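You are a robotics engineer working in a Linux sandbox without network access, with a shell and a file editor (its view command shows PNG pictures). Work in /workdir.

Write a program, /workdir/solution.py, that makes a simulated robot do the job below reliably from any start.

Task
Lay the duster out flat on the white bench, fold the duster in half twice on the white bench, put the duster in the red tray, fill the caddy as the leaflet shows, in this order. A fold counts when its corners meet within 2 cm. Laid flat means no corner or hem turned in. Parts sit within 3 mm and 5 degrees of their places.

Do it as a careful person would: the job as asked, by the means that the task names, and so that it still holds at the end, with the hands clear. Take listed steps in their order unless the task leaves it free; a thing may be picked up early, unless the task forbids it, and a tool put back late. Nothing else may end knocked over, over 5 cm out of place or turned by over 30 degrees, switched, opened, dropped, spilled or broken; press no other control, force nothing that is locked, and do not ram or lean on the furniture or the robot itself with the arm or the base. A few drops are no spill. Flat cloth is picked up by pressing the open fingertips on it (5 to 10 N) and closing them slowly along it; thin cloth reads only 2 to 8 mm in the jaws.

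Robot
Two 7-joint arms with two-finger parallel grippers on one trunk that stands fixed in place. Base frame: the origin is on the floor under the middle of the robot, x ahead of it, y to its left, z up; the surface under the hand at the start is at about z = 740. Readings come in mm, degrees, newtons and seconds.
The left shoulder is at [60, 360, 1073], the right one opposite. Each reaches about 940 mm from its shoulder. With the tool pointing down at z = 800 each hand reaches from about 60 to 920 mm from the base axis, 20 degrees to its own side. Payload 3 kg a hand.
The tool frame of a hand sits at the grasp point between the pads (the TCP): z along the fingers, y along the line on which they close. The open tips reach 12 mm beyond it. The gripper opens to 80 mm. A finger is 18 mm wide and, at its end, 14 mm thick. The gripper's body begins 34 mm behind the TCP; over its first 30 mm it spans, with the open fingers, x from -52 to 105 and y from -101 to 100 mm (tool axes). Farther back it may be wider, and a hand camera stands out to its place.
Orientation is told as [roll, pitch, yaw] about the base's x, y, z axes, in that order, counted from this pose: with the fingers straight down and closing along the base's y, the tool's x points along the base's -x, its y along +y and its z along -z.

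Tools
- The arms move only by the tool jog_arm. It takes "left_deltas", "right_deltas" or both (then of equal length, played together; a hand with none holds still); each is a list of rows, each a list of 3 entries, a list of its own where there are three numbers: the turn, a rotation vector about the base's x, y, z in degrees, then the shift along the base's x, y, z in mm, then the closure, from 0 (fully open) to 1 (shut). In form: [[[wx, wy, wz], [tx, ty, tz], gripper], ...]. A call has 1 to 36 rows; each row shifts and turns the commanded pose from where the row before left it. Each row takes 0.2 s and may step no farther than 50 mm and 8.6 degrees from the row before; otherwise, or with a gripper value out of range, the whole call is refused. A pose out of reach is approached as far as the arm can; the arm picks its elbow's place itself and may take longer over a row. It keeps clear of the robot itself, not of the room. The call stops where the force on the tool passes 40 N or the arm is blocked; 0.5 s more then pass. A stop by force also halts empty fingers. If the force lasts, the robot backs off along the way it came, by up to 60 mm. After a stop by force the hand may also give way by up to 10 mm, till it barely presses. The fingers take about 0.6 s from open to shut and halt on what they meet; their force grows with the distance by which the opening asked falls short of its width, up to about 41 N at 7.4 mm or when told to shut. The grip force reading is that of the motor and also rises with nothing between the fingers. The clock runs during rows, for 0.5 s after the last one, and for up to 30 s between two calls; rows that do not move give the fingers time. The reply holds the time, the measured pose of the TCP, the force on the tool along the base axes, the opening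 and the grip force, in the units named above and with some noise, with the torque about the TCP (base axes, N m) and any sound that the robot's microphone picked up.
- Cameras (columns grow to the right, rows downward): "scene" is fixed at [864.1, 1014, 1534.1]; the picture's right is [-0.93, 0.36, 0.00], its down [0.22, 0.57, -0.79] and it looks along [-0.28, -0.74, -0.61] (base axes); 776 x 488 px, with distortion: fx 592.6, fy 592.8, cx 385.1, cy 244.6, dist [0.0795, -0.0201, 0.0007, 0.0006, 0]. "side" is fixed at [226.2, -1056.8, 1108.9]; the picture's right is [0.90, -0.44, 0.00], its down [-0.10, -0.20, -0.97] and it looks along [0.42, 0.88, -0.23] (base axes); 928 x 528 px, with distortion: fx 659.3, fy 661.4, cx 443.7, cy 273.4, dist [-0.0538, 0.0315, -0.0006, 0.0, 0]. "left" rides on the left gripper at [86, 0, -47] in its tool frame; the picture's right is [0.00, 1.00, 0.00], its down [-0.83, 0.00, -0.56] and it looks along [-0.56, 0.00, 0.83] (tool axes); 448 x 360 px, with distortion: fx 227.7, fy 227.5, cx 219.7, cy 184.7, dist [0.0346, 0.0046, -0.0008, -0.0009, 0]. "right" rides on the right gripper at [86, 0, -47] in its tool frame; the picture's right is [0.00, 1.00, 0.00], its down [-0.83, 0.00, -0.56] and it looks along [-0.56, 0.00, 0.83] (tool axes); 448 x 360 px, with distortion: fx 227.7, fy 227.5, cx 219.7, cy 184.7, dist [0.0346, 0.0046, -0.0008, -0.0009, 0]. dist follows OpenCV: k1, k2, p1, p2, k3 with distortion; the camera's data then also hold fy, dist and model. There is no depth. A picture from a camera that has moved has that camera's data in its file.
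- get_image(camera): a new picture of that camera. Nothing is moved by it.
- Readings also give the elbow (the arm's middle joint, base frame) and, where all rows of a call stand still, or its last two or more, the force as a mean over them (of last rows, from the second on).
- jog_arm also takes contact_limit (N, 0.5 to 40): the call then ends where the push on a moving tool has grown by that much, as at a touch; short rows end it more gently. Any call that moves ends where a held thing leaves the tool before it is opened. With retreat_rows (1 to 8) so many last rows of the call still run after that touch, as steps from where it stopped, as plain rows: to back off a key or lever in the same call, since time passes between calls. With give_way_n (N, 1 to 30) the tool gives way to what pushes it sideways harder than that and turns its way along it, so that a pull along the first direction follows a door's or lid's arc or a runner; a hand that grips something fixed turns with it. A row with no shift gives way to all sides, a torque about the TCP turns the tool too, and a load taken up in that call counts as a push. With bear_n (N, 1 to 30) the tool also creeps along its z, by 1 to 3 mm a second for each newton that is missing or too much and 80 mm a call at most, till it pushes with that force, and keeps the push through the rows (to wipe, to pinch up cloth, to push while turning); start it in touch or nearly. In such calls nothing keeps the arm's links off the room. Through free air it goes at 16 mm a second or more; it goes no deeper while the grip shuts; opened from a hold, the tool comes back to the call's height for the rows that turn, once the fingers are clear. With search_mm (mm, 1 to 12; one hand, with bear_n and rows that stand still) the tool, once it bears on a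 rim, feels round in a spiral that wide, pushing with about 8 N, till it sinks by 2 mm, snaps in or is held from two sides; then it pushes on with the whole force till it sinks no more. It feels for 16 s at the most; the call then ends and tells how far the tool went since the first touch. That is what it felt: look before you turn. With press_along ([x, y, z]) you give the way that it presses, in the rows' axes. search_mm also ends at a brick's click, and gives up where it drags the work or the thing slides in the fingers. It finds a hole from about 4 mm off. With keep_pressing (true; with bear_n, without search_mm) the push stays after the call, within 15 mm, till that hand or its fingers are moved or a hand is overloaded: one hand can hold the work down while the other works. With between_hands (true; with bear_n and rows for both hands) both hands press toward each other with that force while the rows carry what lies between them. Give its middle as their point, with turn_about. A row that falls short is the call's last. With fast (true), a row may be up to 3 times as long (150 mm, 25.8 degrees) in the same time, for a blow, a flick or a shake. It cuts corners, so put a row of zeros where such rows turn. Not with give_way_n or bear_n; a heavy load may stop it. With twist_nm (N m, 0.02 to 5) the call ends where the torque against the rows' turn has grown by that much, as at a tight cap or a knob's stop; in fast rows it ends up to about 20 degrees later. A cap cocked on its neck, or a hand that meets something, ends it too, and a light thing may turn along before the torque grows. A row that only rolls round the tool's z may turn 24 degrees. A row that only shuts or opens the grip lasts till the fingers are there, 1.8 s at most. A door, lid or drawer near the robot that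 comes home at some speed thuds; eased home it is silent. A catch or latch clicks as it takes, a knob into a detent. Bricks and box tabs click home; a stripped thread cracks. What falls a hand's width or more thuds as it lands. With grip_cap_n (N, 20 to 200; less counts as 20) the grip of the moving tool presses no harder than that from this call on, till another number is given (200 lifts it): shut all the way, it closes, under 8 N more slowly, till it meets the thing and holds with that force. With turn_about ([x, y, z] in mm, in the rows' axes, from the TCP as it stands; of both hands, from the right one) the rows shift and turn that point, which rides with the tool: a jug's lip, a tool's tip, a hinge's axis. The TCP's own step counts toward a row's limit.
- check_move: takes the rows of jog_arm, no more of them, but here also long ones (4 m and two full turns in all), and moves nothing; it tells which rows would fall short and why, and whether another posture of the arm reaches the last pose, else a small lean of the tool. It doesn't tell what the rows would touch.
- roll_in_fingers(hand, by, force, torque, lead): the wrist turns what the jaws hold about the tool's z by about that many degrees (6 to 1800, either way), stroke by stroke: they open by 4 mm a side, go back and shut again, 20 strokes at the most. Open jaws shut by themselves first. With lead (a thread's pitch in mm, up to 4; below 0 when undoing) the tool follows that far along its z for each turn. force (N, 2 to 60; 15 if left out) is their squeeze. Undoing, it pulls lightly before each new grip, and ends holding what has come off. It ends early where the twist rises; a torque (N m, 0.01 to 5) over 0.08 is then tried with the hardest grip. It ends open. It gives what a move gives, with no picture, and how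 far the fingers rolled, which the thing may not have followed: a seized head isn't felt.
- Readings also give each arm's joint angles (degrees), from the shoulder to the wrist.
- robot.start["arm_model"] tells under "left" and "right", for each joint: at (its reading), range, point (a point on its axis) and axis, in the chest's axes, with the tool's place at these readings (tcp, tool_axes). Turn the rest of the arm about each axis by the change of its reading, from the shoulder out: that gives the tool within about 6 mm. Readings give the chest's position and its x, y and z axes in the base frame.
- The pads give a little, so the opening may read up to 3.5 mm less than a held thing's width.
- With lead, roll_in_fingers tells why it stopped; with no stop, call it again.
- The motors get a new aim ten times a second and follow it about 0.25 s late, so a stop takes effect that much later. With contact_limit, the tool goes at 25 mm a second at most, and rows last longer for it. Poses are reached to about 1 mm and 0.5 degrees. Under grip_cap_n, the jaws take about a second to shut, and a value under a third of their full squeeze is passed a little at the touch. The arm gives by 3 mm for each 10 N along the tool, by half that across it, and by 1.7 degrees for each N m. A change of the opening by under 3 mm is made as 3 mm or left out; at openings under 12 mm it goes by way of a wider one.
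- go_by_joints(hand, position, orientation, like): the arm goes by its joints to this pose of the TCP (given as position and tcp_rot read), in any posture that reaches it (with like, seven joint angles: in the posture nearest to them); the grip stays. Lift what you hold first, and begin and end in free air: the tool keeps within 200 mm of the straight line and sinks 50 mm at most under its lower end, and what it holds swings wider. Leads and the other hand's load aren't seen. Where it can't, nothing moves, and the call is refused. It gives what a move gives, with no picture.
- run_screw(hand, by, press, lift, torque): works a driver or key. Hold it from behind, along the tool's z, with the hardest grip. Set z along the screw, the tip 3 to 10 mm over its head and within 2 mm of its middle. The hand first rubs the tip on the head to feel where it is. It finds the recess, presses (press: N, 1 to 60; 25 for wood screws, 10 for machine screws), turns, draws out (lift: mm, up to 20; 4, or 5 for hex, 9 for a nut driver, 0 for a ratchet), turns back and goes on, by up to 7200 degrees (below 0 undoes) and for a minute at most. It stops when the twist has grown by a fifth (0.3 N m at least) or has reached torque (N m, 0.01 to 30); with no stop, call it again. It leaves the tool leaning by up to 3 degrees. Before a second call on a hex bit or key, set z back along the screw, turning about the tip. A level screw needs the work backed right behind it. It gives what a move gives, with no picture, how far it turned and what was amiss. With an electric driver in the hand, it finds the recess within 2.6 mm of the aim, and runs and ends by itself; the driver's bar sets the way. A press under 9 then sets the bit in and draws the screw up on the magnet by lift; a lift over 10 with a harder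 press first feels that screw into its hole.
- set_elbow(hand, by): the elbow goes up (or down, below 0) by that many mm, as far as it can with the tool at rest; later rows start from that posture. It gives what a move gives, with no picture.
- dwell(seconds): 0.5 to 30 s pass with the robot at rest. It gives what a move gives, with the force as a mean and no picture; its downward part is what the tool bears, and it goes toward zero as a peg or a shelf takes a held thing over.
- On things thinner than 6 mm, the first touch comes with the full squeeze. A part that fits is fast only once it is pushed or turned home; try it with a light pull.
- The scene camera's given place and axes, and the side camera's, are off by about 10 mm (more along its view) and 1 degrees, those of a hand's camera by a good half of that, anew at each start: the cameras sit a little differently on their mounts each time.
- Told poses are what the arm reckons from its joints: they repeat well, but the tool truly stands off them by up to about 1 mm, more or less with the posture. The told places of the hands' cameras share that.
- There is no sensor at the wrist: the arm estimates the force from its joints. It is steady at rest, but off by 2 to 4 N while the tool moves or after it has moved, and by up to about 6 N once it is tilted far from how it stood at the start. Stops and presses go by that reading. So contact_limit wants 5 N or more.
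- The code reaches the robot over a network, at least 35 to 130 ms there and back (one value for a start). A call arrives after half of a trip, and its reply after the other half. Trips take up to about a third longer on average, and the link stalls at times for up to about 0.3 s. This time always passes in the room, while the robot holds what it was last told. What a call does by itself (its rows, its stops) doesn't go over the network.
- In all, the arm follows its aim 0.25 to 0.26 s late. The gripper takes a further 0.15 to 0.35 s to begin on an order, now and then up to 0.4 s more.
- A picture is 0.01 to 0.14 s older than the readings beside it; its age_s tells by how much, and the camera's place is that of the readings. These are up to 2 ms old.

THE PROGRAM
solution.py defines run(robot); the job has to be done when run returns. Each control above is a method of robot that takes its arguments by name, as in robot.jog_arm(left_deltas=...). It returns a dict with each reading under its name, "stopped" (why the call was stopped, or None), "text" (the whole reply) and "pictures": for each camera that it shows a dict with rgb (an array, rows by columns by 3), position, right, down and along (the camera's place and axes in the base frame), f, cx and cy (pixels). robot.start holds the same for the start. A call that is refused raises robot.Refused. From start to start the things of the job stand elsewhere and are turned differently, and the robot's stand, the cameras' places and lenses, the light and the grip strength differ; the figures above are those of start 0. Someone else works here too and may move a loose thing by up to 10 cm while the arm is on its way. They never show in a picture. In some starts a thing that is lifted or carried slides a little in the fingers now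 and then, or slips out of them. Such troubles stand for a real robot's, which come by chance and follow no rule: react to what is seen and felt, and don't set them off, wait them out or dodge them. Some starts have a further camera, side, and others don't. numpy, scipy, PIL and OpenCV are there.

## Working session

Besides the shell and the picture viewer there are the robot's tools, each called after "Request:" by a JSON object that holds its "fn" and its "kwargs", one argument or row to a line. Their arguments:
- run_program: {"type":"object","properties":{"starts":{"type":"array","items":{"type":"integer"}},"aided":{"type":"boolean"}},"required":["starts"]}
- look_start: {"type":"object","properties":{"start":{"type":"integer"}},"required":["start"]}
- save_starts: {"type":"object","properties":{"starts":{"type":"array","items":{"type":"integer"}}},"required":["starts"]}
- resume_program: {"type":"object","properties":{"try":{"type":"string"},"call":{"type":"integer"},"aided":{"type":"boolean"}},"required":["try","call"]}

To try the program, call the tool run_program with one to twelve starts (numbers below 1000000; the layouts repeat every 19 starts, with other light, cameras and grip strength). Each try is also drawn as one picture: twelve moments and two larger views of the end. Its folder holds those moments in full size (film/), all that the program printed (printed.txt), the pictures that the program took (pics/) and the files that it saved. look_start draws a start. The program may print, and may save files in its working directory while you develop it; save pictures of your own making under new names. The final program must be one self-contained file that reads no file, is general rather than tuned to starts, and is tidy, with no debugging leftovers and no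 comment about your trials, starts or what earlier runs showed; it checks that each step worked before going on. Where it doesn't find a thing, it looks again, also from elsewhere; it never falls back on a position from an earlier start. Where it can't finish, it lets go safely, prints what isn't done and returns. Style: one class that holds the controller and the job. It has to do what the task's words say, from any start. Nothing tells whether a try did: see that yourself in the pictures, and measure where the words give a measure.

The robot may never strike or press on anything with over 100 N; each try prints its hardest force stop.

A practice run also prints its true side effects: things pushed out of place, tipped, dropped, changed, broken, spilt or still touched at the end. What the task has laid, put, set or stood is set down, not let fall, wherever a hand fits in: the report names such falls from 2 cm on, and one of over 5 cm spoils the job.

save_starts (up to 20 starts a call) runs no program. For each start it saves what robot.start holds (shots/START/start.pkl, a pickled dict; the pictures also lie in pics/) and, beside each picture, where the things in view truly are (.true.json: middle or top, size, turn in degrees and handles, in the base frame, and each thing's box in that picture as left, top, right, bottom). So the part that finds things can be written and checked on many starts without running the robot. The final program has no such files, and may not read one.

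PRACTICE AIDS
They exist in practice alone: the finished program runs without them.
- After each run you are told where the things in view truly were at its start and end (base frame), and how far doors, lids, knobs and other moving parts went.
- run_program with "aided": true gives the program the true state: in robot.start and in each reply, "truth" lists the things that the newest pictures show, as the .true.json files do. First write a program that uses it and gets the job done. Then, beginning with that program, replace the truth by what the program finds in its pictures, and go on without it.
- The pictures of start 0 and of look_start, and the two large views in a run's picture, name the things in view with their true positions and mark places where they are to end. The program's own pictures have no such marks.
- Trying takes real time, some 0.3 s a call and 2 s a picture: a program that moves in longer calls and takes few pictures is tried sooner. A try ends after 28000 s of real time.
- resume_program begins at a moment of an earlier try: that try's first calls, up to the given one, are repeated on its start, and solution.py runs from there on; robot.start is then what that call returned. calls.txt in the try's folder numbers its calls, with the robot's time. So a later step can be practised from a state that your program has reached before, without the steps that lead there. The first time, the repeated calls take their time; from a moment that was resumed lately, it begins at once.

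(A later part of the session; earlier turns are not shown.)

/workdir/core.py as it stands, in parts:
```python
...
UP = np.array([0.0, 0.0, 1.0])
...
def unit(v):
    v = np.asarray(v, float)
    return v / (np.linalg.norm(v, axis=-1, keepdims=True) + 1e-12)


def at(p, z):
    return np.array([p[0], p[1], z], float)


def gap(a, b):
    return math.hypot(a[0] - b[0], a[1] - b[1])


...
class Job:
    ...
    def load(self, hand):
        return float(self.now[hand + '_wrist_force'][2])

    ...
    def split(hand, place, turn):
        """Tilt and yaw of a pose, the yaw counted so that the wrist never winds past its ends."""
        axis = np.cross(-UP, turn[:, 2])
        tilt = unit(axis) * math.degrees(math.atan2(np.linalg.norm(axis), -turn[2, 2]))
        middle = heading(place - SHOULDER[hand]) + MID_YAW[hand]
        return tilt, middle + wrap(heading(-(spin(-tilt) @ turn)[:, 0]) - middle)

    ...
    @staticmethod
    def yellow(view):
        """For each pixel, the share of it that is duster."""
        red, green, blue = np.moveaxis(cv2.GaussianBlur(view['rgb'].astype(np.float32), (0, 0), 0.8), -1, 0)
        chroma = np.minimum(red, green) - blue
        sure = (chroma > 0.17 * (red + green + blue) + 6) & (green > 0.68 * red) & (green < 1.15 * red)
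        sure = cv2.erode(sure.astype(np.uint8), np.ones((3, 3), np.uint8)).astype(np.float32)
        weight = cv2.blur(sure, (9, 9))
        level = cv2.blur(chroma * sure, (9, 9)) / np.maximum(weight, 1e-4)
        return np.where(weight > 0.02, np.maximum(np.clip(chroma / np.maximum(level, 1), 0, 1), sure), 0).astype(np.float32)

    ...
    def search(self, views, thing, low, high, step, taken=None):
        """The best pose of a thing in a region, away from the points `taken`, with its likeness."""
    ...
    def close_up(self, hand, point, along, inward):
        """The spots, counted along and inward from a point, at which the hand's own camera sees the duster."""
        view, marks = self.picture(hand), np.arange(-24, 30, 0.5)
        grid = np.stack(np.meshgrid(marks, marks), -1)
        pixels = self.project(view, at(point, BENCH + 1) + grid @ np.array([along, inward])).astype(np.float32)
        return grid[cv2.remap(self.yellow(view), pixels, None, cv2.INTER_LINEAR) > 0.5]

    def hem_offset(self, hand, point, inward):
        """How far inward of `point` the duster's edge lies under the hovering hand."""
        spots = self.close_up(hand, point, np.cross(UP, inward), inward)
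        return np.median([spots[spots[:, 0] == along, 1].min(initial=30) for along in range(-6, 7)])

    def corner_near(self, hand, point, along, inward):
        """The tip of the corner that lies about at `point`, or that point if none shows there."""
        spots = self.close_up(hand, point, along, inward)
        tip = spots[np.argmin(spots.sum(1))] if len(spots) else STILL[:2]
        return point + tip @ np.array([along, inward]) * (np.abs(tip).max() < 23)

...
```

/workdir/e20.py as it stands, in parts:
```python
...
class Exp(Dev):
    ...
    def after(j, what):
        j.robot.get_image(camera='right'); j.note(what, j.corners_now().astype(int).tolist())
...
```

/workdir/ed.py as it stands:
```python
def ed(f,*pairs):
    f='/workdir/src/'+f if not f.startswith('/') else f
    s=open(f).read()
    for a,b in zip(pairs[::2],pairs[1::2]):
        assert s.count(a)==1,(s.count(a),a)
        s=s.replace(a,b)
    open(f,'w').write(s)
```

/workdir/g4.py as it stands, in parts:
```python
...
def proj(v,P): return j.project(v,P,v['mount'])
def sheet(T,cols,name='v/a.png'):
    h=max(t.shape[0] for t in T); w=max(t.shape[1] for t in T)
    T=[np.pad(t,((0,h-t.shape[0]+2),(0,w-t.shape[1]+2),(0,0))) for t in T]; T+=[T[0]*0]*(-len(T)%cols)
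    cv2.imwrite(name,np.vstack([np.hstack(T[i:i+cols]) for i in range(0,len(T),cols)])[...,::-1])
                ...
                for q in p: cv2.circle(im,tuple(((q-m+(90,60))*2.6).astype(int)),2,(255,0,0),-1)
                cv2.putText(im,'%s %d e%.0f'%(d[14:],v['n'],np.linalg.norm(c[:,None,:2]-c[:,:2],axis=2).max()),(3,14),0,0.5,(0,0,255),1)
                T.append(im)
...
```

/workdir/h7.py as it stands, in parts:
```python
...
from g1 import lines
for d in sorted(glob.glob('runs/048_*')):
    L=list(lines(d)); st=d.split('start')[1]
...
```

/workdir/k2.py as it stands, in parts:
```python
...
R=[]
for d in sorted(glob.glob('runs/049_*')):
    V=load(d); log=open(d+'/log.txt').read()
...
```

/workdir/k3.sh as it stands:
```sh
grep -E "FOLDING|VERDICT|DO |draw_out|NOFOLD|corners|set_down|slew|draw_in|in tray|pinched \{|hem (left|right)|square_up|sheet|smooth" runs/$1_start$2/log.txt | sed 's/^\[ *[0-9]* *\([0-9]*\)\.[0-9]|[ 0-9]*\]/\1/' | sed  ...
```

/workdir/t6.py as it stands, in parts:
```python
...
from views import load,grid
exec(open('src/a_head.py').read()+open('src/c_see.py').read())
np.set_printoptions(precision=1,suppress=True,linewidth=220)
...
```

```bash
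cd /workdir; cat > k4.py <<'E'
import re,glob,numpy as np
for r in ('048','049'):
  for d in sorted(glob.glob('runs/%s_*'%r)):
    L=open(d+'/log.txt').read().split('\n'); last=None
    for i,l in enumerate(L):
        if '] TRUE' in l: last=np.array(eval(re.search(r'TRUE (\[\[.*\]\])',l)[1]),float)
        if 'FOLDING 1' in l:
            k=np.argsort(-last[:,0])[:2]; k=k[np.argsort(last[k,2])]; w=None; eff=''; after=None; st=''; pr=''
            for m in L[i+1:i+22]:
                if 'hem left' in m: eff=re.search(r'eff (.*)',m)[1]
                if '] press' in m and w is None: pr=re.findall(r'\((\d+\.\d)',m)
                if '] pinched' in m and w is None: w=re.findall(r': ([\d.]+)',m)+re.findall(r'dip (\S+)',m)
                if 'STAGE pinched' in m: st=(np.array(eval(re.search(r'(\[\[.*?\]\])',m[20:])[1]))[k]-last[k]).astype(int).tolist()
                if '] TRUE' in m: after=np.array(eval(re.search(r'TRUE (\[\[.*\]\])',m)[1]),float); break
            if w and after is not None:
                print(d[14:],l[5:10],w,pr,'low->high',(last[k[1]]-last[k[0]]).astype(int).tolist(),'z',int(last[k[0],2]),'|',st or 'moved %s'%(after[k]-last[k]).astype(int).tolist(),eff)
E
python3 k4.py | sed "s/'//g"
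```

```text
102 508.8 [2.5, 5.7] [755.7, 756.0] low->high [1, 2, 1] z 741 | moved [[4, -4, 3], [-24, -4, 1]] 
103 878.5 [2.5, 4.6] [755.5, 754.2] low->high [2, 3, 12] z 741 | moved [[5, -7, 0], [-16, -2, -9]] 
103 901.5 [3.5, 3.9] [755.4, 754.6] low->high [-19, 8, 3] z 741 | [[-42, 2, 12], [-23, -20, 29]] 
103 1277. [2.0, 10.8] [755.5, 754.2] low->high [13, -14, 1] z 741 | moved [[8, -8, 0], [4, -4, 1]] 
103 1302. [2.9, 11.8] [755.2, 754.5] low->high [9, -10, 2] z 741 | moved [[-5, -3, 5], [-11, 3, -2]] 
103 1324. [2.8, 3.1] [755.4, 754.2] low->high [-3, 4, 5] z 741 | moved [[-30, 0, 14], [-52, -9, 22]] 
105 1350. [3.6, 3.6] [754.8, 754.1] low->high [9, -10, 2] z 741 | [[-32, -2, 14], [-41, -1, 14]] 
106 621.9 [8.7, 4.7] [755.5, 753.8] low->high [-7, 3, 0] z 741 | [[-43, -1, 10], [-29, -6, 33]] 
106 1125. [2.2, 2.8] [754.4, 755.6] low->high [-5, 16, 7] z 741 | moved [[2, -22, 8], [-24, -12, -7]] 
106 1354. [1.9, 2.2] [755.3, 755.6] low->high [-2, -4, 2] z 741 | moved [[7, -12, 15], [5, -2, 7]] 
106 1376. [3.1, 2.5] [755.2, 755.6] low->high [4, -6, 6] z 750 | moved [[8, 0, -3], [6, 4, -9]] 
106 1400. [2.5, 2.8] [755.1, 755.4] low->high [-2, 2, 0] z 747 | moved [[-25, 3, -3], [-5, -1, -6]] 
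106 1422. [2.8, 1.9] [755.1, 755.3] low->high [-18, 2, 3] z 741 | moved [[-9, -14, 2], [5, 1, -3]] 
110 374.8 [2.5, 3.4] [754.9, 756.3] low->high [7, -9, 1] z 741 | moved [[4, -5, 0], [-25, -3, 1]] 
110 879.0 [3.4, 12.9] [755.2, 756.1] low->high [10, -13, 5] z 741 | [[-29, -11, 29], [-38, -11, 22]] 
112 996.0 [2.4, 2.4] [755.1, 755.2] low->high [4, 335, 8] z 741 | moved [[-5, 0, 0], [-16, -6, 0]] 
112 1019. [2.4, 2.4] [755.0, 755.3] low->high [-5, 6, 16] z 741 | moved [[-18, 0, 0], [-13, -2, 0]] 
112 1043. [2.4, 2.4] [755.8, 756.9] low->high [0, 4, 16] z 741 | moved [[-15, 7, 0], [-13, 7, 1]] 
112 1067. [2.8, 2.1] [755.2, 755.2] low->high [-3, -327, 10] z 748 | moved [[-4, 7, 3], [-3, 14, 0]] 
113 1319. [2.6, 3.1] [754.9, 753.5] low->high [-3, 10, 0] z 751 | moved [[-2, -4, 4], [2, -3, 7]] 
113 1342. [2.6, 3.3] [755.0, 753.9] low->high [1, 11, 3] z 755 | moved [[-11, 5, -9], [0, 0, -9]] 
113 1363. [2.6, 3.3] [754.9, 753.8] low->high [12, 6, 3] z 746 | moved [[-9, -3, 3], [-12, 1, -7]] 
113 1384. [3.3, 3.3] [755.1, 754.0] low->high [-9, -10, 7] z 742 | [[-36, -3, 15], [-26, -10, 9]] 
95 332.6 [2.7, 4.4] [754.8, 756.1] low->high [-1, 2, 5] z 742 | moved [[3, -5, 0], [-2, -3, 4]] 
95 353.8 [3.8, 4.6] [755.0, 756.1] low->high [-6, 4, 9] z 742 | [[-41, -7, 12], [-36, -5, 10]] 
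97 378.9 [2.4, 10.4] [755.5, 754.3] low->high [4, -8, 4] z 741 | moved [[9, -5, 0], [-20, -6, -1]] 
97 755.2 [2.4, 1.8] [754.9, 756.4] low->high [-2, 14, 3] z 746 | moved [[-9, -32, -4], [4, -17, -8]] 
97 1023. [12.0, 7.2] [755.4, 754.6] low->high [-7, 1, 1] z 741 | [[-41, -4, 23], [-27, -7, 17]] 
98 788.5 [4.7, 13.3] [755.5, 756.2] low->high [-6, 2, 14] z 741 | [[-38, -2, 13], [-31, -13, 21]] 
114 825.6 [4.0, 2.3, 3.0] [754.7, 754.2] low->high [-1, -2, 2] z 741 | moved [[-10, -13, 0], [-8, -2, 7]] [[16.6, 21.4], [18.5, 22.5]]
114 1014. [4.0, 6.6, 3.0] [754.3, 755.6] low->high [-1, -14, 17] z 743 | [[-43, -22, 10], [-35, -23, 15]] [[6.6, 16.7], [19.4, 22.6]]
115 608.5 [2.5, 4.7, 3.0] [754.2, 754.5] low->high [0, -1, 14] z 741 | moved [[-12, -16, 0], [-4, 1, 4]] [[13.8, 10.6], [14.8, 10.7]]
115 649.5 [3.2, 6.5, 3.0] [754.1, 754.7] low->high [15, 16, 7] z 741 | [[-19, -1, 12], [-33, -6, 37]] [[-0.4, -5.1], [14.4, 11.1]]
115 955.9 [4.7, 3.2, 3.0] [754.1, 754.8] low->high [-8, -2, 9] z 744 | [[-41, -8, 9], [-31, -18, 22]] [[12.7, 8.8], [14.3, 16.9]]
117 781.9 [2.1, 0.0, 5.0] [756.0, 757.6] low->high [1, -1, 12] z 741 | moved [[-8, -3, 8], [-7, -16, 13]] [[17.7, 12.2], [18.8, 11.2]]
117 828.4 [3.3, 1.9, 5.0] [756.0, 755.7] low->high [3, -7, 14] z 744 | moved [[-18, -5, 6], [-9, -7, 4]] [[9.8, 15.0], [17.0, 12.6]]
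119 379.6 [4.6, 2.6, 5.0] [756.2, 755.6] low->high [2, -3, 2] z 743 | moved [[-9, -5, -2], [-9, -2, -4]] [[17.1, 22.2], [20.2, 20.4]]
119 425.3 [13.2, 2.4, 3.0] [754.6, 754.1] low->high [-8, 2, 0] z 741 | moved [[-20, -2, 0], [-27, -11, 0]] [[17.3, 15.4], [14.9, 23.2]]
119 475.9 [2.6, 2.9, 5.0] [756.2, 755.6] low->high [-42, -6, 0] z 741 | moved [[8, 3, 0], [34, 0, 0]] [[9.7, -16.8], [12.9, 25.5]]
122 382.1 [2.4, 2.7, 3.0] [755.4, 756.0] low->high [2, -15, 1] z 745 | moved [[-1, -18, -2], [9, -14, -5]] [[-1.9, 20.6], [13.2, 19.5]]
122 551.0 [2.4, 3.7, 3.0] [755.0, 754.4] low->high [0, -8, 3] z 747 | moved [[-21, -7, 1], [-7, -8, 9]] [[3.5, 16.7], [11.5, 17.1]]
126 509.4 [2.9, 4.6, 3.0] [754.3, 754.6] low->high [7, -2, 2] z 741 | moved [[2, 3, 0], [7, 11, -1]] []
126 683.2 [3.8, 1.9, 3.0] [754.3, 754.7] low->high [-3, -3, 4] z 741 | moved [[-10, -18, 0], [0, -13, 19]] [[13.1, 12.7], [15.7, 16.1]]
126 725.3 [12.5, 6.0, 3.0] [754.2, 754.4] low->high [1, 14, 7] z 741 | [[-33, -8, 21], [-36, -4, 23]] [[-4.5, 14.1], [9.1, 17.3]]
131 260.4 [2.2, 2.2, 5.0] [755.1, 757.2] low->high [0, -1, 2] z 741 | moved [[-6, -10, 0], [-7, -21, 0]] [[15.8, 11.8], [16.7, 12.2]]
131 311.8 [2.6, 0.0, 5.0] [755.1, 757.1] low->high [-4, -1, 0] z 741 | moved [[-15, -18, 2], [-9, -7, 0]] [[10.8, 7.6], [9.9, 11.6]]
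131 642.9 [2.9, 2.9, 5.0] [755.2, 757.7] low->high [-6, 9, 5] z 746 | moved [[-8, -4, 5], [-13, -7, -2]] [[6.4, 12.2], [16.4, 8.1]]
131 1161. [2.9, 1.9, 5.0] [755.1, 757.2] low->high [1, -3, 11] z 741 | moved [[1, -7, 1], [-3, -6, -1]] [[13.3, 17.7], [16.5, 17.7]]
131 1348. [5.4, 6.7, 3.0] [753.7, 756.0] low->high [-1, 3, 1] z 749 | [[-19, -33, 25], [-23, -29, 21]] [[9.4, 9.7], [12.5, 10.5]]
132 287.6 [5.6, 0.0, 5.0] [756.2, 756.4] low->high [0, -5, 7] z 741 | moved [[-16, -2, 0], [-14, 1, -2]] [[13.3, 13.9], [18.3, 14.2]]
```

```bash
cd /workdir; sh k3.sh 049 114 | sed -n 4,24p | cut -c1-260; cat g8.py; python3 g8.py 049 6 114:470:735 123:186:190 123:365:370 123:600:620 121:120:125 121:180:185 121:300:330 >/dev/null
```

```text
100 DO ends 133 L 10 | h 6.5 | p {3, 2.6} dip 2.0 | S 0 [ -3 -58 40 -233.] [5.6 3.8 6.5 5.3]  93  361
132 DO hem 43 L 10 | h -4 | h 2 | p {2, 2.3} dip 0.0 | S 0 [ -1 -32 -5 -33.] [5.5 7.2 4.4 4.4]  -2  0
159 DO hem 65 L 10 | h -2 | h -0.5 | p {1.7, 2.3} dip 2.0 | S 0 [ 3 -6 -2 1.] [ 5.1 2.3 12.3 5 ]  0  0 | sm | S 0 [ 3 -4 -3 1.] [5.8 1.7 2.9 4.5]  3  0
198 FOLDING 0  4.5  50  10 | h 1 | h 17 | p {2.3, 0.0} dip 0.0 | S 0 [-12 3 4 -2.] [ 5.2 5.3 2.8 12.8]  -11  0 | sm | S 0 [-12 3 5 -3.] [5.1 5.6 3.2 9.6]  -11  0 | sm | S 0 [-11 4 5 -4.] [5.1 5.2 3.2 9.9]  -9  0
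233 square_up -9
243 DO hem 78 L 10 | h 4 | h 4 | p {2.6, 2.6} dip 2.0 | S 0 [ 2 -33 -8 -30.] [5.7 6.2 4.2 6 ]  -1  111
272 DO hem 69 L 10 | h -0.5 | h 0.5 | p {2, 2.0} dip 0.0 | S 0 [ 5 1 -4 -1.] [4.9 2.2 7.5 6.9]  2  0 | sm | sm | S 0 [ 6 2 -6 -1.] [4.6 2.4 3 5.8]  2  0
318 FOLDING 0  4.5  50  10 | h 0.5 | h 12 | p {2.6, 2.0} dip 2.0 | corners [[8.5, -0.5], [5.4, 2.8]] 9 | S 1 [ 3 -0 0 -2.] [5 1.7 2.3 4.3]  0  199 | S 1 [ 3 -0 -1 -1.] [4.8 2.3 2 1.9]  -1  281 | VERDICT 1 0 False true 19 
347 DO hem 77 L 10 | h 14.5 | h 1.5 | p {2.3, 2.3} s dip -1 | S 0 [ 5 -34 -17 -30.] [ 5.6 4.5 10.7 20.2]  -8  67
377 DO hem 76 L 10 | h 30 | S 0 [ 5 -34 -17 -30.] [ 5.9 4.4 10.1 20 ]  -8  264
389 DO hem 72 L 10 | h 5 | h 0.5 | p {2.6, 2.0} dip 2.0 | S 0 [-10 -14 3 4.] [ 6.7 4.9 11.5 3.3]  8  11 | sm | sm | S 0 [ -8 -13 3 5.] [6.2 3.9 4.4 2.8]  7  0
447 square_up 7 | S 0 [ -9 -12 3 5.] [5.2 3.1 3.2 2.2]  -2  95
457 DO hem 84 L 10 | h 21.5 | h 4.5 | p {2.6, 2.3} dip 0.0 | S 0 [ 2 -32 -4 -34.] [4.1 3.4 2.3 3.7]  -2  74
479 DO hem 72 L 10 | h -0.5 | h 1.5 | p {2, 2.3} dip 0.0 | S 0 [ 3 -31 -3 -32.] [4.7 6.8 3.3 3 ]  1  0
502 DO hem 63 L 10 | h -1 | h 2 | p {2, 2.3} dip 0.0 | S 0 [ 3 -32 -7 -35.] [5.3 3.3 3.5 4 ]  -5  57
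523 DO hem 73 L 10 | h 1 | h 5 | p {2.6, 2.3} dip 0.0 | S 0 [ 4 -35 -10 -35.] [4.2 7.1 6.9 4.9]  -1  0
546 DO hem 72 L 10 | h -3.5 | h 2.5 | p {2, 2.6} dip 0.0 | S 0 [ 6 4 -18 -11.] [ 6.2 3.5 13.6 8 ]  7  0 | sm | sm | sm | S 0 [ 6 5 -17 -11.] [ 5.8 4.7 4.9 10.7]  6  0 | sm | S 0 [ 7 5 -19 -12.] [ 6.6 3.8 5 10.4]  7  0
610 square_up 7 | S 0 [ 5 3 -14 -9.] [ 4.4 4.2 3.8 10.8]  -4  0
623 DO hem 82 L 10 | h -1 | h 3 | p {2, 2.3} dip 0.0 | S 0 [ 3 -32 -3 -33.] [2.7 5 3.8 3.4]  1  142
648 DO hem 75 L 10 | h -2 | h 5.5 | p {2, 2.3} dip 2.0 | S 0 [ 1 -33 -4 -34.] [4.9 3.7 1.1 5.7]  -6  104
671 DO hem 72 L 10 | h 0.5 | h 5 | p {2.6, 2.3} dip 2.0 | S 0 [ 3 -34 -6 -31.] [2.8 4.4 2.3 4.9]  -1  0
import sys,ast,re
from g4 import *
from g1 import lines
def rect(v,cx,cy,w=560,h=560,s=0.5,z=742):
    u,r=np.meshgrid(np.arange(int(w*s)),np.arange(int(h*s)))
    P=np.stack([cx+h/2-r/s,cy+w/2-u/s,np.full(u.shape,z)],-1)
    im=cv2.remap(v['rgb'],proj(v,P).astype(np.float32),None,cv2.INTER_CUBIC)
    f=lambda p:(int((cy+w/2-p[1])*s),int((cx+h/2-p[0])*s))
    return im,f
if __name__=='__main__':
    T=[]
    for a in sys.argv[3:]:
        st,lo,hi=a.split(':'); d='runs/%s_start%s'%(sys.argv[1],st); V={v['n']:v for v in load(d)}; L=list(lines(d))
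        for i,(n,t,s) in enumerate(L):
            if s.startswith('TRUE') and int(lo)<=t<=int(hi) and n in V:
                c=np.array(ast.literal_eval(s[5:s.index(' top')]),float); m=(c.max(0)+c.min(0))/2
                im,f=rect(V[n],m[0],m[1],480,480,0.47)
                for p in c: cv2.circle(im,f(p),2,(255,0,0),-1)
                lab=''
                for _,_,x in L[i+1:]:
                    if x.startswith('TRUE'): break
                    if x.startswith('DO'):
                        lab+=x.split()[1]+' '+x.split()[-1]
                        for e in ast.literal_eval(x[x.index('['):x.index(' lean')]): cv2.circle(im,f(e[0]),5,(0,0,255),1)
                    if x.startswith('draw_out'): lab+='D'; cv2.circle(im,f([float(q) for q in re.findall(r'-?[\d.]+',x)]),5,(0,0,255),1)
                    if x.startswith('smooth'): lab+='s'
                    if x.startswith('FOLDING'): lab+='FOLD'
                    if x.startswith('pinched'): lab+=' '+'/'.join(re.findall(r': ([\d.]+)',x))
                cv2.putText(im,'%s %d %s'%(st,t,lab),(2,11),0,0.4,(255,0,0),1); T.append(im)
    sheet(T,int(sys.argv[2]))
```

View /workdir/v/a.png

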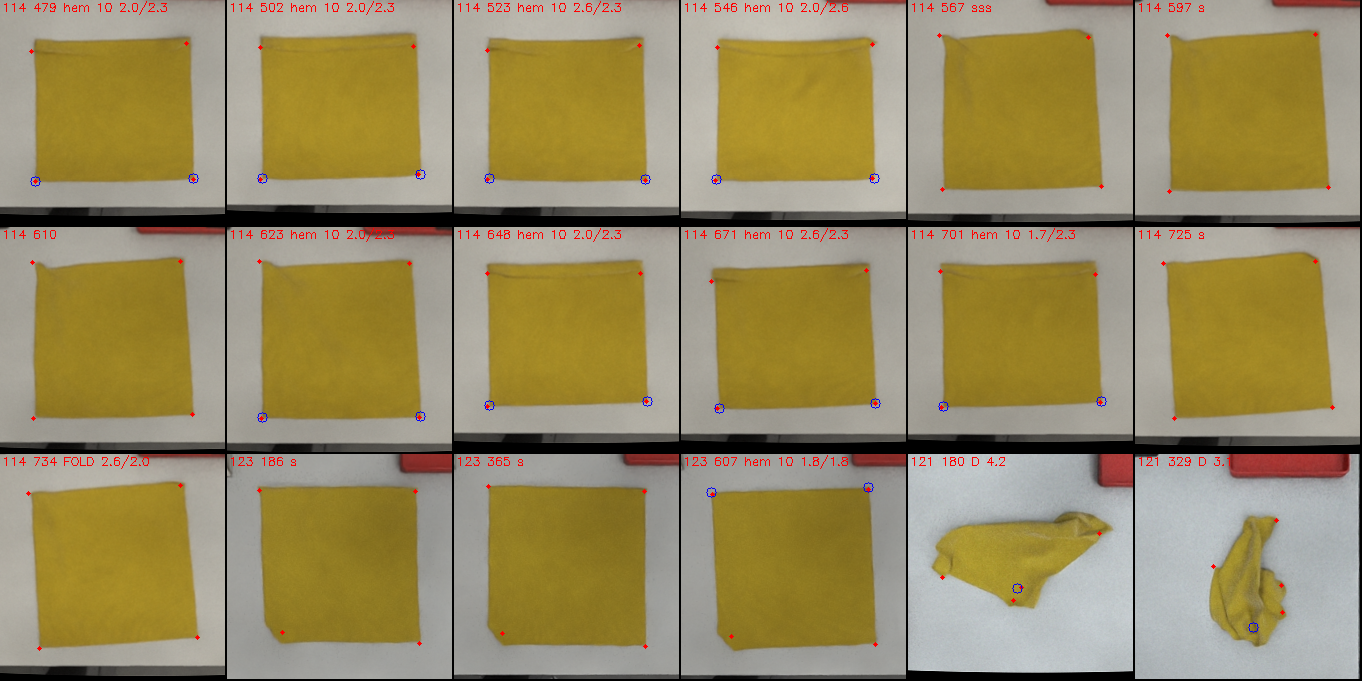

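```bash
cd /workdir; python3 - <<'E'
from ed import ed
ed('c_see.py','def yellow(view):','def yellow(view, least=0.17):','(chroma > 0.17 * (red + green + blue) + 6)','(chroma > least * (red + green + blue + 35))')
ed('e_shape.py','cv2.remap(self.yellow(view), pixels','cv2.remap(self.yellow(view, 0.075), pixels')
E
./mk.sh e26.py; cat > k5.py <<'E'
from g4 import *
import re
from core import *
class K(J):
    def picture(s,h): s.mount[h]=s.v['mount']; return s.v
k=K(); E={'left':[],'right':[]}; T=[]; CE=[]
for f in sorted(glob.glob('v/cu_*.pkl')):
    for v in pickle.load(open(f,'rb')):
        k.v=v; h=v['camera']; c=np.array(v['truth']['duster']['own_corners'],float); p=at(v['tcp'],0)
        y=unit(at(v['turn'][:,1],0)); op=v['truth']['duster']['lies_open']
        if v['kind']=='hem':
            y=y*np.sign(y@(c.mean(0)-p)); q=c[np.argmin(np.linalg.norm((c-p)[:,:2],axis=1))]
            if gap(q,p)>24 or op<0.85 or q[2]>746: continue
            o=k.hem_offset(h,p-4.5*y,y); e=o-((q-p)@y+4.5); E[h].append(e)
            if abs(e)>3.5: print(f[5:8],v['n'],h,o,round(e,1),q[2])
        elif 0.5<op or 1:
            low=c[c[:,2]<752]
            if not len(low): continue
            q=low[np.argmin(np.linalg.norm((low-p)[:,:2],axis=1))]
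            if gap(q,p)>110: continue
            y=y*np.sign(y[0]); al=np.cross(UP,y)*(1 if h=='right' else -1)
            t=k.corner_near(h,at(q,0)+(3,-3,0),al,y); CE.append((f[5:8],v['n'],h[0],(t-at(q,0))[:2].round().astype(int).tolist(),int(q[2])))
for h in E: print(h,len(E[h]),np.percentile(E[h],[5,25,50,75,95]).round(1))
for c in CE: print(*c,end=' | ')
E
python3 k5.py
```

```text
115 510 right -1.0 -4.3 741.0
left 205 [-2.2 -1.2 -0.9 -0.4  1.1]
right 62 [-3.  -2.  -0.4  0.8  2.1]
114 192 l [-1, -1] 741 | 114 193 r [-1, 1] 743 | 114 433 l [-1, -1] 741 | 114 434 r [-2, 3] 746 | 114 566 l [0, 0] 741 | 114 567 r [-6, 9] 751 | 114 619 l [0, -5] 746 | 114 714 l [-7, -11] 751 | 114 715 r [-3, 3] 747 | 115 148 l [1, 0] 741 | 115 149 r [-1, 2] 741 | 115 273 l [1, 1] 741 | 115 274 r [0, 2] 741 | 115 339 l [0, 0] 741 | 115 340 r [0, 2] 741 | 115 413 l [-9, -2] 744 | 115 538 l [-2, -5] 748 | 115 539 r [-5, 10] 751 | 115 583 l [-4, -7] 750 | 117 405 l [-2, -1] 742 | 117 406 r [-3, 6] 747 | 117 667 l [-1, -1] 741 | 117 668 r [-6, 7] 750 | 119 180 l [-2, -3] 742 | 119 181 r [0, 2] 743 | 122 194 l [-2, -4] 744 | 122 195 r [-2, 1] 741 | 122 286 l [-5, -11] 750 | 122 287 r [-2, 1] 741 | 122 378 l [-2, -4] 745 | 122 379 r [-1, 1] 741 | 122 726 r [-1, 1] 741 | 123 445 l [1, -2] 741 | 123 446 r [2, 4] 741 | 123 724 r [2, 3] 741 | 126 235 l [1, 0] 741 | 126 236 r [-4, 6] 747 | 126 329 l [0, 0] 741 | 126 330 r [-3, 5] 746 | 126 407 l [-10, -1] 745 | 126 639 l [-2, -4] 746 | 126 640 r [-1, 1] 741 | 126 708 l [-1, 0] 741 | 126 709 r [-2, 1] 741 | 126 778 l [0, 0] 741 | 126 779 r [-2, 2] 741 | 131 117 l [0, 0] 741 | 131 118 r [-1, 2] 741 | 131 391 l [-6, -8] 751 | 131 392 r [-2, 2] 741 | 131 703 l [0, 0] 741 | 131 704 r [-1, 3] 741 | 131 807 l [-5, -7] 751 | 131 808 r [-2, 2] 741 | 131 861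 l [-11, -10] 745 | 132 139 l [0, -1] 741 | 132 140 r [-1, 4] 746 | 132 465 l [1, 0] 741 | 132 466 r [1, 0] 741 | 
```

```bash
cd /workdir; cat > k6.py <<'E'
import re,glob,numpy as np,sys
R=sys.argv[1]; F=sys.argv[2]
def arr(s): return np.array(eval(s),float)
rows=[]
for d in sorted(glob.glob('runs/%s_*'%R)):
    L=open(d+'/log.txt').read().split('\n'); last=None
    for i,l in enumerate(L):
        if '] TRUE' in l: last=arr(re.search(r'TRUE (\[\[.*\]\])',l)[1])
        if 'FOLDING '+F in l:
            S={}; tr=[]; eff=[]; dip=''
            for m in L[i+1:i+70]:
                if 'FOLDING' in m or '] DO' in m or 'slew' in m or 'draw_out' in m: break
                if '] hem' in m: eff.append(re.search(r'eff (.*)',m)[1])
                if '] pinched' in m: dip=m.split()[-1]
                x=re.search(r'STAGE (\w+) (\[\[.*?\]\]) (\[\[.*?\]\]) (\[.*\])',m)
                if x: S[x[1]]=[arr(x[k]) for k in (2,3,4)]
                if '] TRUE' in m: tr.append(arr(re.search(r'TRUE (\[\[.*\]\])',m)[1]))
            if 'placed' not in S or len(tr)<2: continue
            far=np.argsort(-last[:,0])[:2]; near=np.argsort(last[:,0])[:2]
            far=far[np.argsort(-last[far,1])]; near=near[np.argsort(-last[near,1])]
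            c,H,w=S['placed']; s='%s %4s d%s'%(d[14:],l[5:9],dip[0])
            for h in (0,1) if F=='0' else (0,):
                f,n=far[h],near[h]; I=lambda v:'%3d,%3d'%tuple(np.round(v[:2]))
                if F=='0': s+=' || in %4.1f w%.1f drag %s aim %s held %s rel %s z%2d end %s z%2d'%(eval(eff[h])[0][1],w[h],I(c[n]-last[n]),I(H[h]-c[n]),I(c[f]-H[h]),I(tr[0][f]-tr[0][n]),tr[0][f,2]-741,I(tr[1][f]-tr[1][n]),tr[1][f,2]-741)
                else: s+=' %s w%s drag %s aim %s held %s rel %s end %s'%(eff[0],w,I((c[near]-last[near]).mean(0)),I(H[0]-c[near].mean(0)),[I(c[k]-H[0]) for k in far],[I(tr[0][k]-tr[0][near].mean(0)) for k in np.r_[far,near[0]]],[I(tr[1][k]-tr[1][near].mean(0)) for k in np.r_[far,near[0]]])
            print(s.replace("'",''))
E
python3 k6.py 049 0; python3 k6.py 049 1
```

```text
114 318. d2 || in  6.1 w2.6 drag   7,  1 aim  29,-17 held   3, 10 rel  19, -4 z22 end  19, -4 z22 || in  7.3 w2.0 drag   6,  1 aim  25, 18 held  -2, -2 rel   1, 10 z 2 end   1, 10 z 2
114 734. d2 || in  5.2 w2.6 drag   4,  2 aim  29,-15 held  -1,  8 rel   1, -3 z 8 end   1, -3 z 8 || in  4.5 w2.0 drag   2,  1 aim  23, 21 held  -1, -6 rel  -1,  8 z 3 end  -1,  8 z 3
114 936. d2 || in 11.9 w2.6 drag  -5,  0 aim  36,-14 held   4, 10 rel  17, -8 z21 end   9, -7 z20 || in  5.2 w2.3 drag   8,  2 aim  20, 18 held  -1,-15 rel  -2,  3 z14 end  -5,  5 z 7
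114 1203 d0 || in  5.2 w2.3 drag   5,  0 aim  22,-20 held  -1,  0 rel  -2,-15 z11 end  -3,-12 z 7 || in  6.1 w2.0 drag   0,  3 aim  24, 18 held   4,  7 rel  13, 21 z18 end   5, 12 z15
115 235. d2 || in 11.8 w2.5 drag  12,  1 aim  31,-13 held  -1, -6 rel  40,-15 z25 end  -1,-19 z 0 || in  7.2 w2.5 drag  11,  2 aim  29, 20 held  -3, -4 rel  29, 21 z32 end  -4, 12 z 0
115 432. d0 || in 16.5 w2.5 drag   5, -2 aim  33,-20 held   4, 11 rel -16,-12 z 9 end -23,-10 z 4 || in  5.0 w2.9 drag   8, -4 aim  28, 15 held   0, -3 rel   2,  5 z15 end  -7, -2 z 7
115 540. d2 || in  7.4 w2.2 drag   4,  3 aim  35,-16 held   3,  8 rel   7, -6 z23 end  -2, -2 z12 || in  7.4 w2.5 drag   4,  3 aim  27, 17 held  -1,  5 rel   0, 14 z 6 end  -2, 10 z 3
115 882. d2 || in  5.8 w2.2 drag  13,  7 aim  25,-18 held   4,  0 rel  11,-19 z14 end   1, -9 z12 || in  6.6 w2.9 drag   7,  8 aim  32, 14 held   3,-17 rel   7, -3 z12 end   5, -3 z 7
117 711. d0 || in 19.4 w2.4 drag   7, 12 aim  33,-19 held  16,  4 rel  13, -8 z29 end  -2, -1 z13 || in 14.4 w2.3 drag   6,  8 aim  31, 16 held   3,-13 rel   9,  3 z18 end   0,  2 z11
117 1183 d2 || in  9.1 w1.6 drag   1, -1 aim  30,-21 held   1, -5 rel  20,-15 z 4 end  19,-10 z 4 || in 13.3 w2.4 drag   4,  0 aim  35, 18 held   0,-16 rel   3, -1 z11 end   3,  0 z 6
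119 309. d2 || in  6.9 w2.4 drag   3, -2 aim  31,-12 held   0, 11 rel   6, -1 z 7 end   2,  1 z 3 || in -8.9 w2.4 drag  -3,  1 aim  32, 18 held   1,-10 rel  10,  3 z 3 end   0,  0 z 2
122 317. d0 || in 10.4 w1.4 drag   4,  0 aim  28,-18 held   1,  5 rel  17, -5 z 6 end  15, -1 z 5 || in 15.5 w2.4 drag   5,  0 aim  27, 14 held   3,-15 rel   3,  6 z15 end   0,  6 z 7
122 471. d2 || in  4.0 w1.7 drag  11,-16 aim  19,-20 held   0, 14 rel   8, -1 z15 end   7, -1 z 8 || in 20.3 w2.4 drag   0,-14 aim  38, 16 held   2, -8 rel  12,  5 z18 end   5,  6 z12
122 636. d0 || in  5.3 w1.7 drag   9, -5 aim  26,-17 held   0,  2 rel  12, -9 z 2 end  13,-10 z 2 || in 16.6 w3.1 drag  17,-10 aim  26, 14 held   0, -1 rel -10, 16 z 1 end -19,  9 z 0
123 753. d2 || in  7.5 w2.3 drag   1,  0 aim  30,-15 held   1, 10 rel  50, -1 z15 end  60, -3 z13 || in  9.1 w1.8 drag   5, -2 aim  32, 17 held  -2, -3 rel   5, 17 z 2 end   4, 13 z 2
126 428. d2 || in  4.9 w1.9 drag  10, -3 aim  29,-14 held  -1,  1 rel   9,-11 z 3 end   6, -2 z 2 || in 13.7 w2.4 drag   3, -1 aim  27, 22 held  -1, -5 rel   1,  8 z 4 end  -1,  6 z 3
126 599. d2 || in 12.0 w2.6 drag   4, -4 aim  30,-15 held   3, 13 rel   7, -6 z19 end   2, -4 z 4 || in 13.7 w1.9 drag   7, -4 aim  25, 20 held  -1,  0 rel   3, 13 z 6 end   3, 10 z 6
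126 1130 d0 || in 10.2 w1.7 drag   7,  1 aim  25,-18 held   1,  2 rel  12,-10 z 4 end  12,-10 z 4 || in 17.7 w2.6 drag   7,  1 aim  28, 15 held   0,-13 rel  -6,  3 z 0 end  -6,  3 z 0
126 1237 d2 || in  6.5 w1.9 drag  10,  5 aim  29,-13 held  -1,  8 rel  -1,  0 z 2 end  -1,  1 z 2 || in 19.4 w3.1 drag   3,  6 aim  28, 18 held   0, -4 rel  -9, 13 z 2 end -13, 12 z 0
131 173. d0 || in  6.3 w2.6 drag  -7,  2 aim  36,-15 held   1, 13 rel  -3, -6 z 3 end  -8, -6 z 0 || in  8.4 w2.6 drag  10,  4 aim  26, 12 held   5,-11 rel   0,  3 z11 end  -4,  2 z 4
131 579. d2 || in 12.3 w1.9 drag   2,  1 aim  33,-12 held   1, 10 rel  11, -6 z13 end   9,  3 z 7 || in 12.9 w2.2 drag  -2,  0 aim  26, 17 held  23,  4 rel  17, 12 z22 end  16, 13 z22
131 1080 d2 || in  6.0 w2.6 drag  10,  4 aim  28,-13 held   5,  4 rel  10, -9 z14 end   3,  0 z11 || in 11.9 w2.6 drag   5,  5 aim  29, 12 held   2,-11 rel  -1,  5 z11 end  -6,  6 z 5
131 1269 d0 || in 12.5 w2.6 drag   3, -1 aim  31,-14 held   4, 12 rel  15, -2 z19 end  -1, -2 z10 || in 15.3 w2.6 drag   1,  1 aim  28, 16 held   0,  6 rel   2, 16 z 4 end   0,  8 z 3
132 220. d0 || in  5.4 w2.4 drag  14,  1 aim  31,-10 held   0, 15 rel   5, -1 z12 end   4, -2 z 6 || in 14.3 w2.1 drag   6,  0 aim  26, 18 held   1,-14 rel  13,  0 z 7 end  13,  1 z 5
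132 778. d0 || in  1.9 w2.4 drag   7,  0 aim  27,-19 held   3,  3 rel  41,-20 z18 end  44,-20 z17 || in 12.0 w2.2 drag   5, -1 aim  31, 18 held  -2,-13 rel  35, 11 z33 end  54,  3 z 5
114 1014 d3 [[6.6, 16.7], [19.4, 22.6]] w[4.  6.3] drag   2,  0 aim  40, 12 held [  0, 14,   0, -3] rel [ 12, 26,   0, 14,   2, 10] end [  2, 24,   0, 17,   2, 10]
115 649. d3 [[-0.4, -5.1], [14.4, 11.1]] w[3.2 6.5] drag   2,  2 aim  32,-10 held [ -5, 10,   5, -1] rel [ -8, -3,  22,-16,   3,  1] end [ -8, -2,   4,  0,   2,  2]
126 725. d3 [[-4.5, 14.1], [9.1, 17.3]] w[12.7  4.8] drag   4, -2 aim  31, -9 held [  3, 12,   9, -8] rel [  0, -2,  24,-13,  -4,  1] end [ -5, -2,  11, -4,  -4,  0]
131 1348 d3 [[9.4, 9.7], [12.5, 10.5]] w[5.1 6.7] drag   3,  2 aim  31,  2 held [  1,  0,   4, -7] rel [  6, -1,  -4, -4,   4,  5] end [ -1,  6,  -7, -2,   4,  6]
```

```bash
cd /workdir; cat > k7.py <<'E'
import re,glob,numpy as np,sys
R=sys.argv[1]; P=[]; ST=[]
for d in sorted(glob.glob('runs/%s_*'%R)):
    L=open(d+'/log.txt').read().split('\n')
    for i,l in enumerate(L):
        if 'FOLDING 0' in l or re.search(r'DO hem .*, 13, 4.5',l):
            eff=[]; w=None; sides=None
            for m in L[i+1:i+25]:
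                if 'FOLDING' in m or '] DO' in m or 'draw_out' in m: break
                if '] hem' in m: e=eval(re.search(r'eff (.*)',m)[1]); eff.append(e[0][1]-7*('opening 36' in l) if len(e)==1 else np.nan)
                if '] pinched' in m: w=[float(x) for x in re.findall(r': ([\d.]+)',m)]; dip=float(m.split()[-1])
                x=re.search(r'sheet .* folds 0 \[(.*?)\]',m)
                if x and sides is None: sides=np.array(x[1].split(),float)
            if w and len(eff)==2 and dip>=0:
                P+=[(('F' if 'FOLD' in l else 'L'),dip,e,x) for e,x in zip(eff,w) if e==e]
                if 'DO' in l and min(w)>0.8 and max(w)<3 and sides is not None and sides.min()>-45: ST.append((dip,eff[0],eff[1],w[0],w[1],int(np.sum(sides<-24))))
for kind in 'LF':
  for dip in (0,2):
    print(kind,dip,end=': ')
    for lo,hi in ((-9,3),(3,4.5),(4.5,6),(6,7.5),(7.5,10),(10,25)):
        w=np.array([p[3] for p in P if p[0]==kind and p[1]==dip and lo<=p[2]<hi]); print('%s-%s miss %d/%d w%.1f'%(lo,hi,(w<0.8).sum(),len(w),np.median(w[w>0.8]) if (w>0.8).any() else 0),end=' | ')
    print()
ST=np.array(ST)
for dip in (0,2):
    print('strip dip',dip,end=': ')
    for lo,hi in ((-9,4.5),(4.5,5.5),(5.5,6.5),(6.5,8),(8,25)):
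        m=(ST[:,0]==dip)&(ST[:,1:3].mean(1)>=lo)&(ST[:,1:3].mean(1)<hi); print('%s-%s %d/%d'%(lo,hi,(ST[m,5]>0).sum(),m.sum()),end=' | ')
    print()
E
python3 k7.py 049
```

```text
L 0: -9-3 miss 1/2 w2.2 | 3-4.5 miss 0/6 w2.0 | 4.5-6 miss 2/19 w2.0 | 6-7.5 miss 0/7 w2.4 | 7.5-10 miss 0/9 w2.3 | 10-25 miss 0/11 w2.6 | 
L 2: -9-3 miss 0/1 w3.8 | 3-4.5 miss 1/12 w2.1 | 4.5-6 miss 0/9 w1.9 | 6-7.5 miss 1/4 w2.1 | 7.5-10 miss 0/11 w2.4 | 10-25 miss 0/13 w2.4 | 
F 0: -9-3 miss 0/1 w2.4 | 3-4.5 miss 1/1 w0.0 | 4.5-6 miss 0/5 w2.4 | 6-7.5 miss 0/6 w2.3 | 7.5-10 miss 1/2 w2.6 | 10-25 miss 1/13 w2.4 | 
F 2: -9-3 miss 0/2 w2.2 | 3-4.5 miss 0/1 w1.7 | 4.5-6 miss 0/9 w2.2 | 6-7.5 miss 1/12 w2.5 | 7.5-10 miss 1/5 w2.0 | 10-25 miss 3/15 w2.4 | 
strip dip 0: -9-4.5 0/0 | 4.5-5.5 2/5 | 5.5-6.5 0/4 | 6.5-8 3/6 | 8-25 4/7 | 
strip dip 2: -9-4.5 0/1 | 4.5-5.5 0/0 | 5.5-6.5 2/4 | 6.5-8 1/7 | 8-25 3/8 | 
```

```bash
cd /workdir; cat > k8.py <<'E'
from g4 import *
T=[]
for d in sorted(glob.glob('runs/049_*'))+sorted(glob.glob('runs/048_*')):
    for v in load(d):
        if v['last'] in ('slant1','slant2','slant'):
            c=np.array(v['truth']['duster']['own_corners'],float); p=proj(v,c); k=np.linalg.norm(p-(220,145),axis=1)<70
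            if not k.any(): continue
            m=p[k].mean(0).astype(int)
            im=np.pad(v['rgb'],((100,100),(100,100),(0,0)))[m[1]+65:m[1]+135,m[0]+50:m[0]+150]
            im=cv2.resize(im,None,fx=2.5,fy=2.5,interpolation=cv2.INTER_CUBIC)
            for q in p: cv2.circle(im,tuple(np.clip((q-m+(50,35))*2.5,-999,999).astype(int).tolist()),1,(255,0,0),-1)
            cv2.putText(im,'%s %d e%.0f'%(d[14:],v['n'],np.linalg.norm(c[k][:,None,:2]-c[k][:,:2],axis=2).max()),(3,14),0,0.5,(0,0,255),1)
            T.append(im)
print(len(T)); sheet(T[-49:],7)
E
python3 k8.py; grep -h -B1 -A3 "slanted none" runs/049_start114/log.txt | head -5 | cut -c1-250; awk '/^\[ *[0-9]+ 3[34][0-9]\./' runs/049_start114/log.txt | cut -c1-260
```

```text
52
[449 763.5|2699] VERDICT 1 0.0 True true 8 fumbles 0 [[363, -401, 745], [342, -63, 741], [343, -66, 749], [362, -393, 744]]
[449 763.5|2699] slanted none slant1
[452 765.8|2704] slanted slant1 right 180
[453 765.8|2705] NOREACH left hand would fall short: row 4, 9, 10 (row 4: joint 1 at its end (1 is at the shoulder); short by 98.0 mm and 0.0 degrees; no clear posture reaches the last pose from 
[454 765.8|2706] NOREACH left hand would fall short: row 4 (row 4: joint 1 at its end (1 is at the shoulder); short by 98.0 mm and 0.0 degrees; no clear posture reaches the last pose from here; i
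[193 331.2|1201] corners [[8.5, -0.5], [5.4, 2.8]] 9
[195 332.4|1211] STAGE placed [[364, -396, 744], [348, -58, 741], [380, -65, 756], [387, -380, 776]] [[377, -75, 768], [389, -378, 768]] [2.6, 2.0]
[197 338.6|1230] SHORT {'left': ([381.0, 1.0, 945.0], [420.0, 230.0, 1080.0]), 'right': ([402.0, -349.0, 924.0], [493.0, -220.0, 1042.0])} ['row 5 (row 5: joint 5, 6 at its end (1 is at the shoulder); short by 16.0 mm and 7.0 degrees)']
[198 338.6|1233] TRUE [[363, -396, 742], [347, -58, 741], [366, -62, 763], [364, -386, 743]] top 763.0 open 0.51
[198 338.6|1233] sheet [[346, -62], [364, -398], [528, -387], [509, -55]] folds 1 [ 3. -0.  0. -2.] [5.  1.7 2.3 4.3] shear 0 creases 199
[199 338.6|1233] NOREACH right hand would fall short: row 1, 2, 3, 4 (row 1: joint 5, 6 at its end (1 is at the shoulder); short by 1.0 mm and 8.0 degrees; another posture of the arm reaches the 
[200 338.6|1234] NOREACH right hand would fall short: row 1, 2, 3 (row 1: joint 5, 6, 7 at its end (1 is at the shoulder); short by 6.0 mm and 11.0 degrees; another posture of the arm reaches the
[201 338.6|1234] NOREACH right hand would fall short: row 1, 2 (row 1: joint 5, 6 at its end (1 is at the shoulder); short by 49.0 mm and 31.0 degrees; another posture of the arm reaches the last
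[202 338.6|1234] NOREACH right hand would fall short: row 1, 2 (row 1: joint 5, 6, 7 at its end (1 is at the shoulder); short by 135.0 mm and 18.0 degrees; another posture of the arm reaches the 
[203 338.6|1235] NOREACH right hand would fall short: row 1, 2 (row 1: joint 5, 6 at its end (1 is at the shoulder); short by 184.0 mm and 9.0 degrees; no clear posture reaches the last pose from
[204 338.6|1235] NOREACH right hand would fall short: row 1, 2, 3 (row 1: joint 6, 7 at its end (1 is at the shoulder); short by 17.0 mm and 5.0 degrees; another posture of the arm reaches the la
[204 338.6|1235] right joints [-19.0, 3.0, 12.0, 139.0, -163.0, -33.0, 82.0]
[205 340.2|1236] SHORT {'right': ([402.0, -348.0, 927.0], [402.0, -349.0, 1080.0])} ['row 1 (row 1: joint 5, 6 at its end (1 is at the shoulder); short by 37.0 mm and 0.0 degrees)']
[206 345.4|1242] right unwound [-6.0, -30.0, -7.0, 147.0, -4.0, 63.0, -100.0]
[208 347.7|1251] TRUE [[363, -396, 742], [347, -58, 741], [366, -62, 763], [364, -386, 743]] top 763.0 open 0.51
[208 347.7|1251] sheet [[347, -61], [364, -396], [528, -385], [510, -54]] folds 1 [ 3. -0. -1. -1.] [4.8 2.3 2.  1.9] shear -1 creases 281
[208 347.7|1251] VERDICT 1 0.0 False true 19 fumbles 0 [[363, -396, 742], [347, -58, 741], [366, -62, 763], [364, -386, 743]]
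[208 347.7|1251] spread 0.49 stale 0 draws 0 fumbles 0
[209 347.7|1251] DO hem 77 [([347.0, -61.0], 13, 7), ([364.0, -396.0], 13, 7)] lean 10
```

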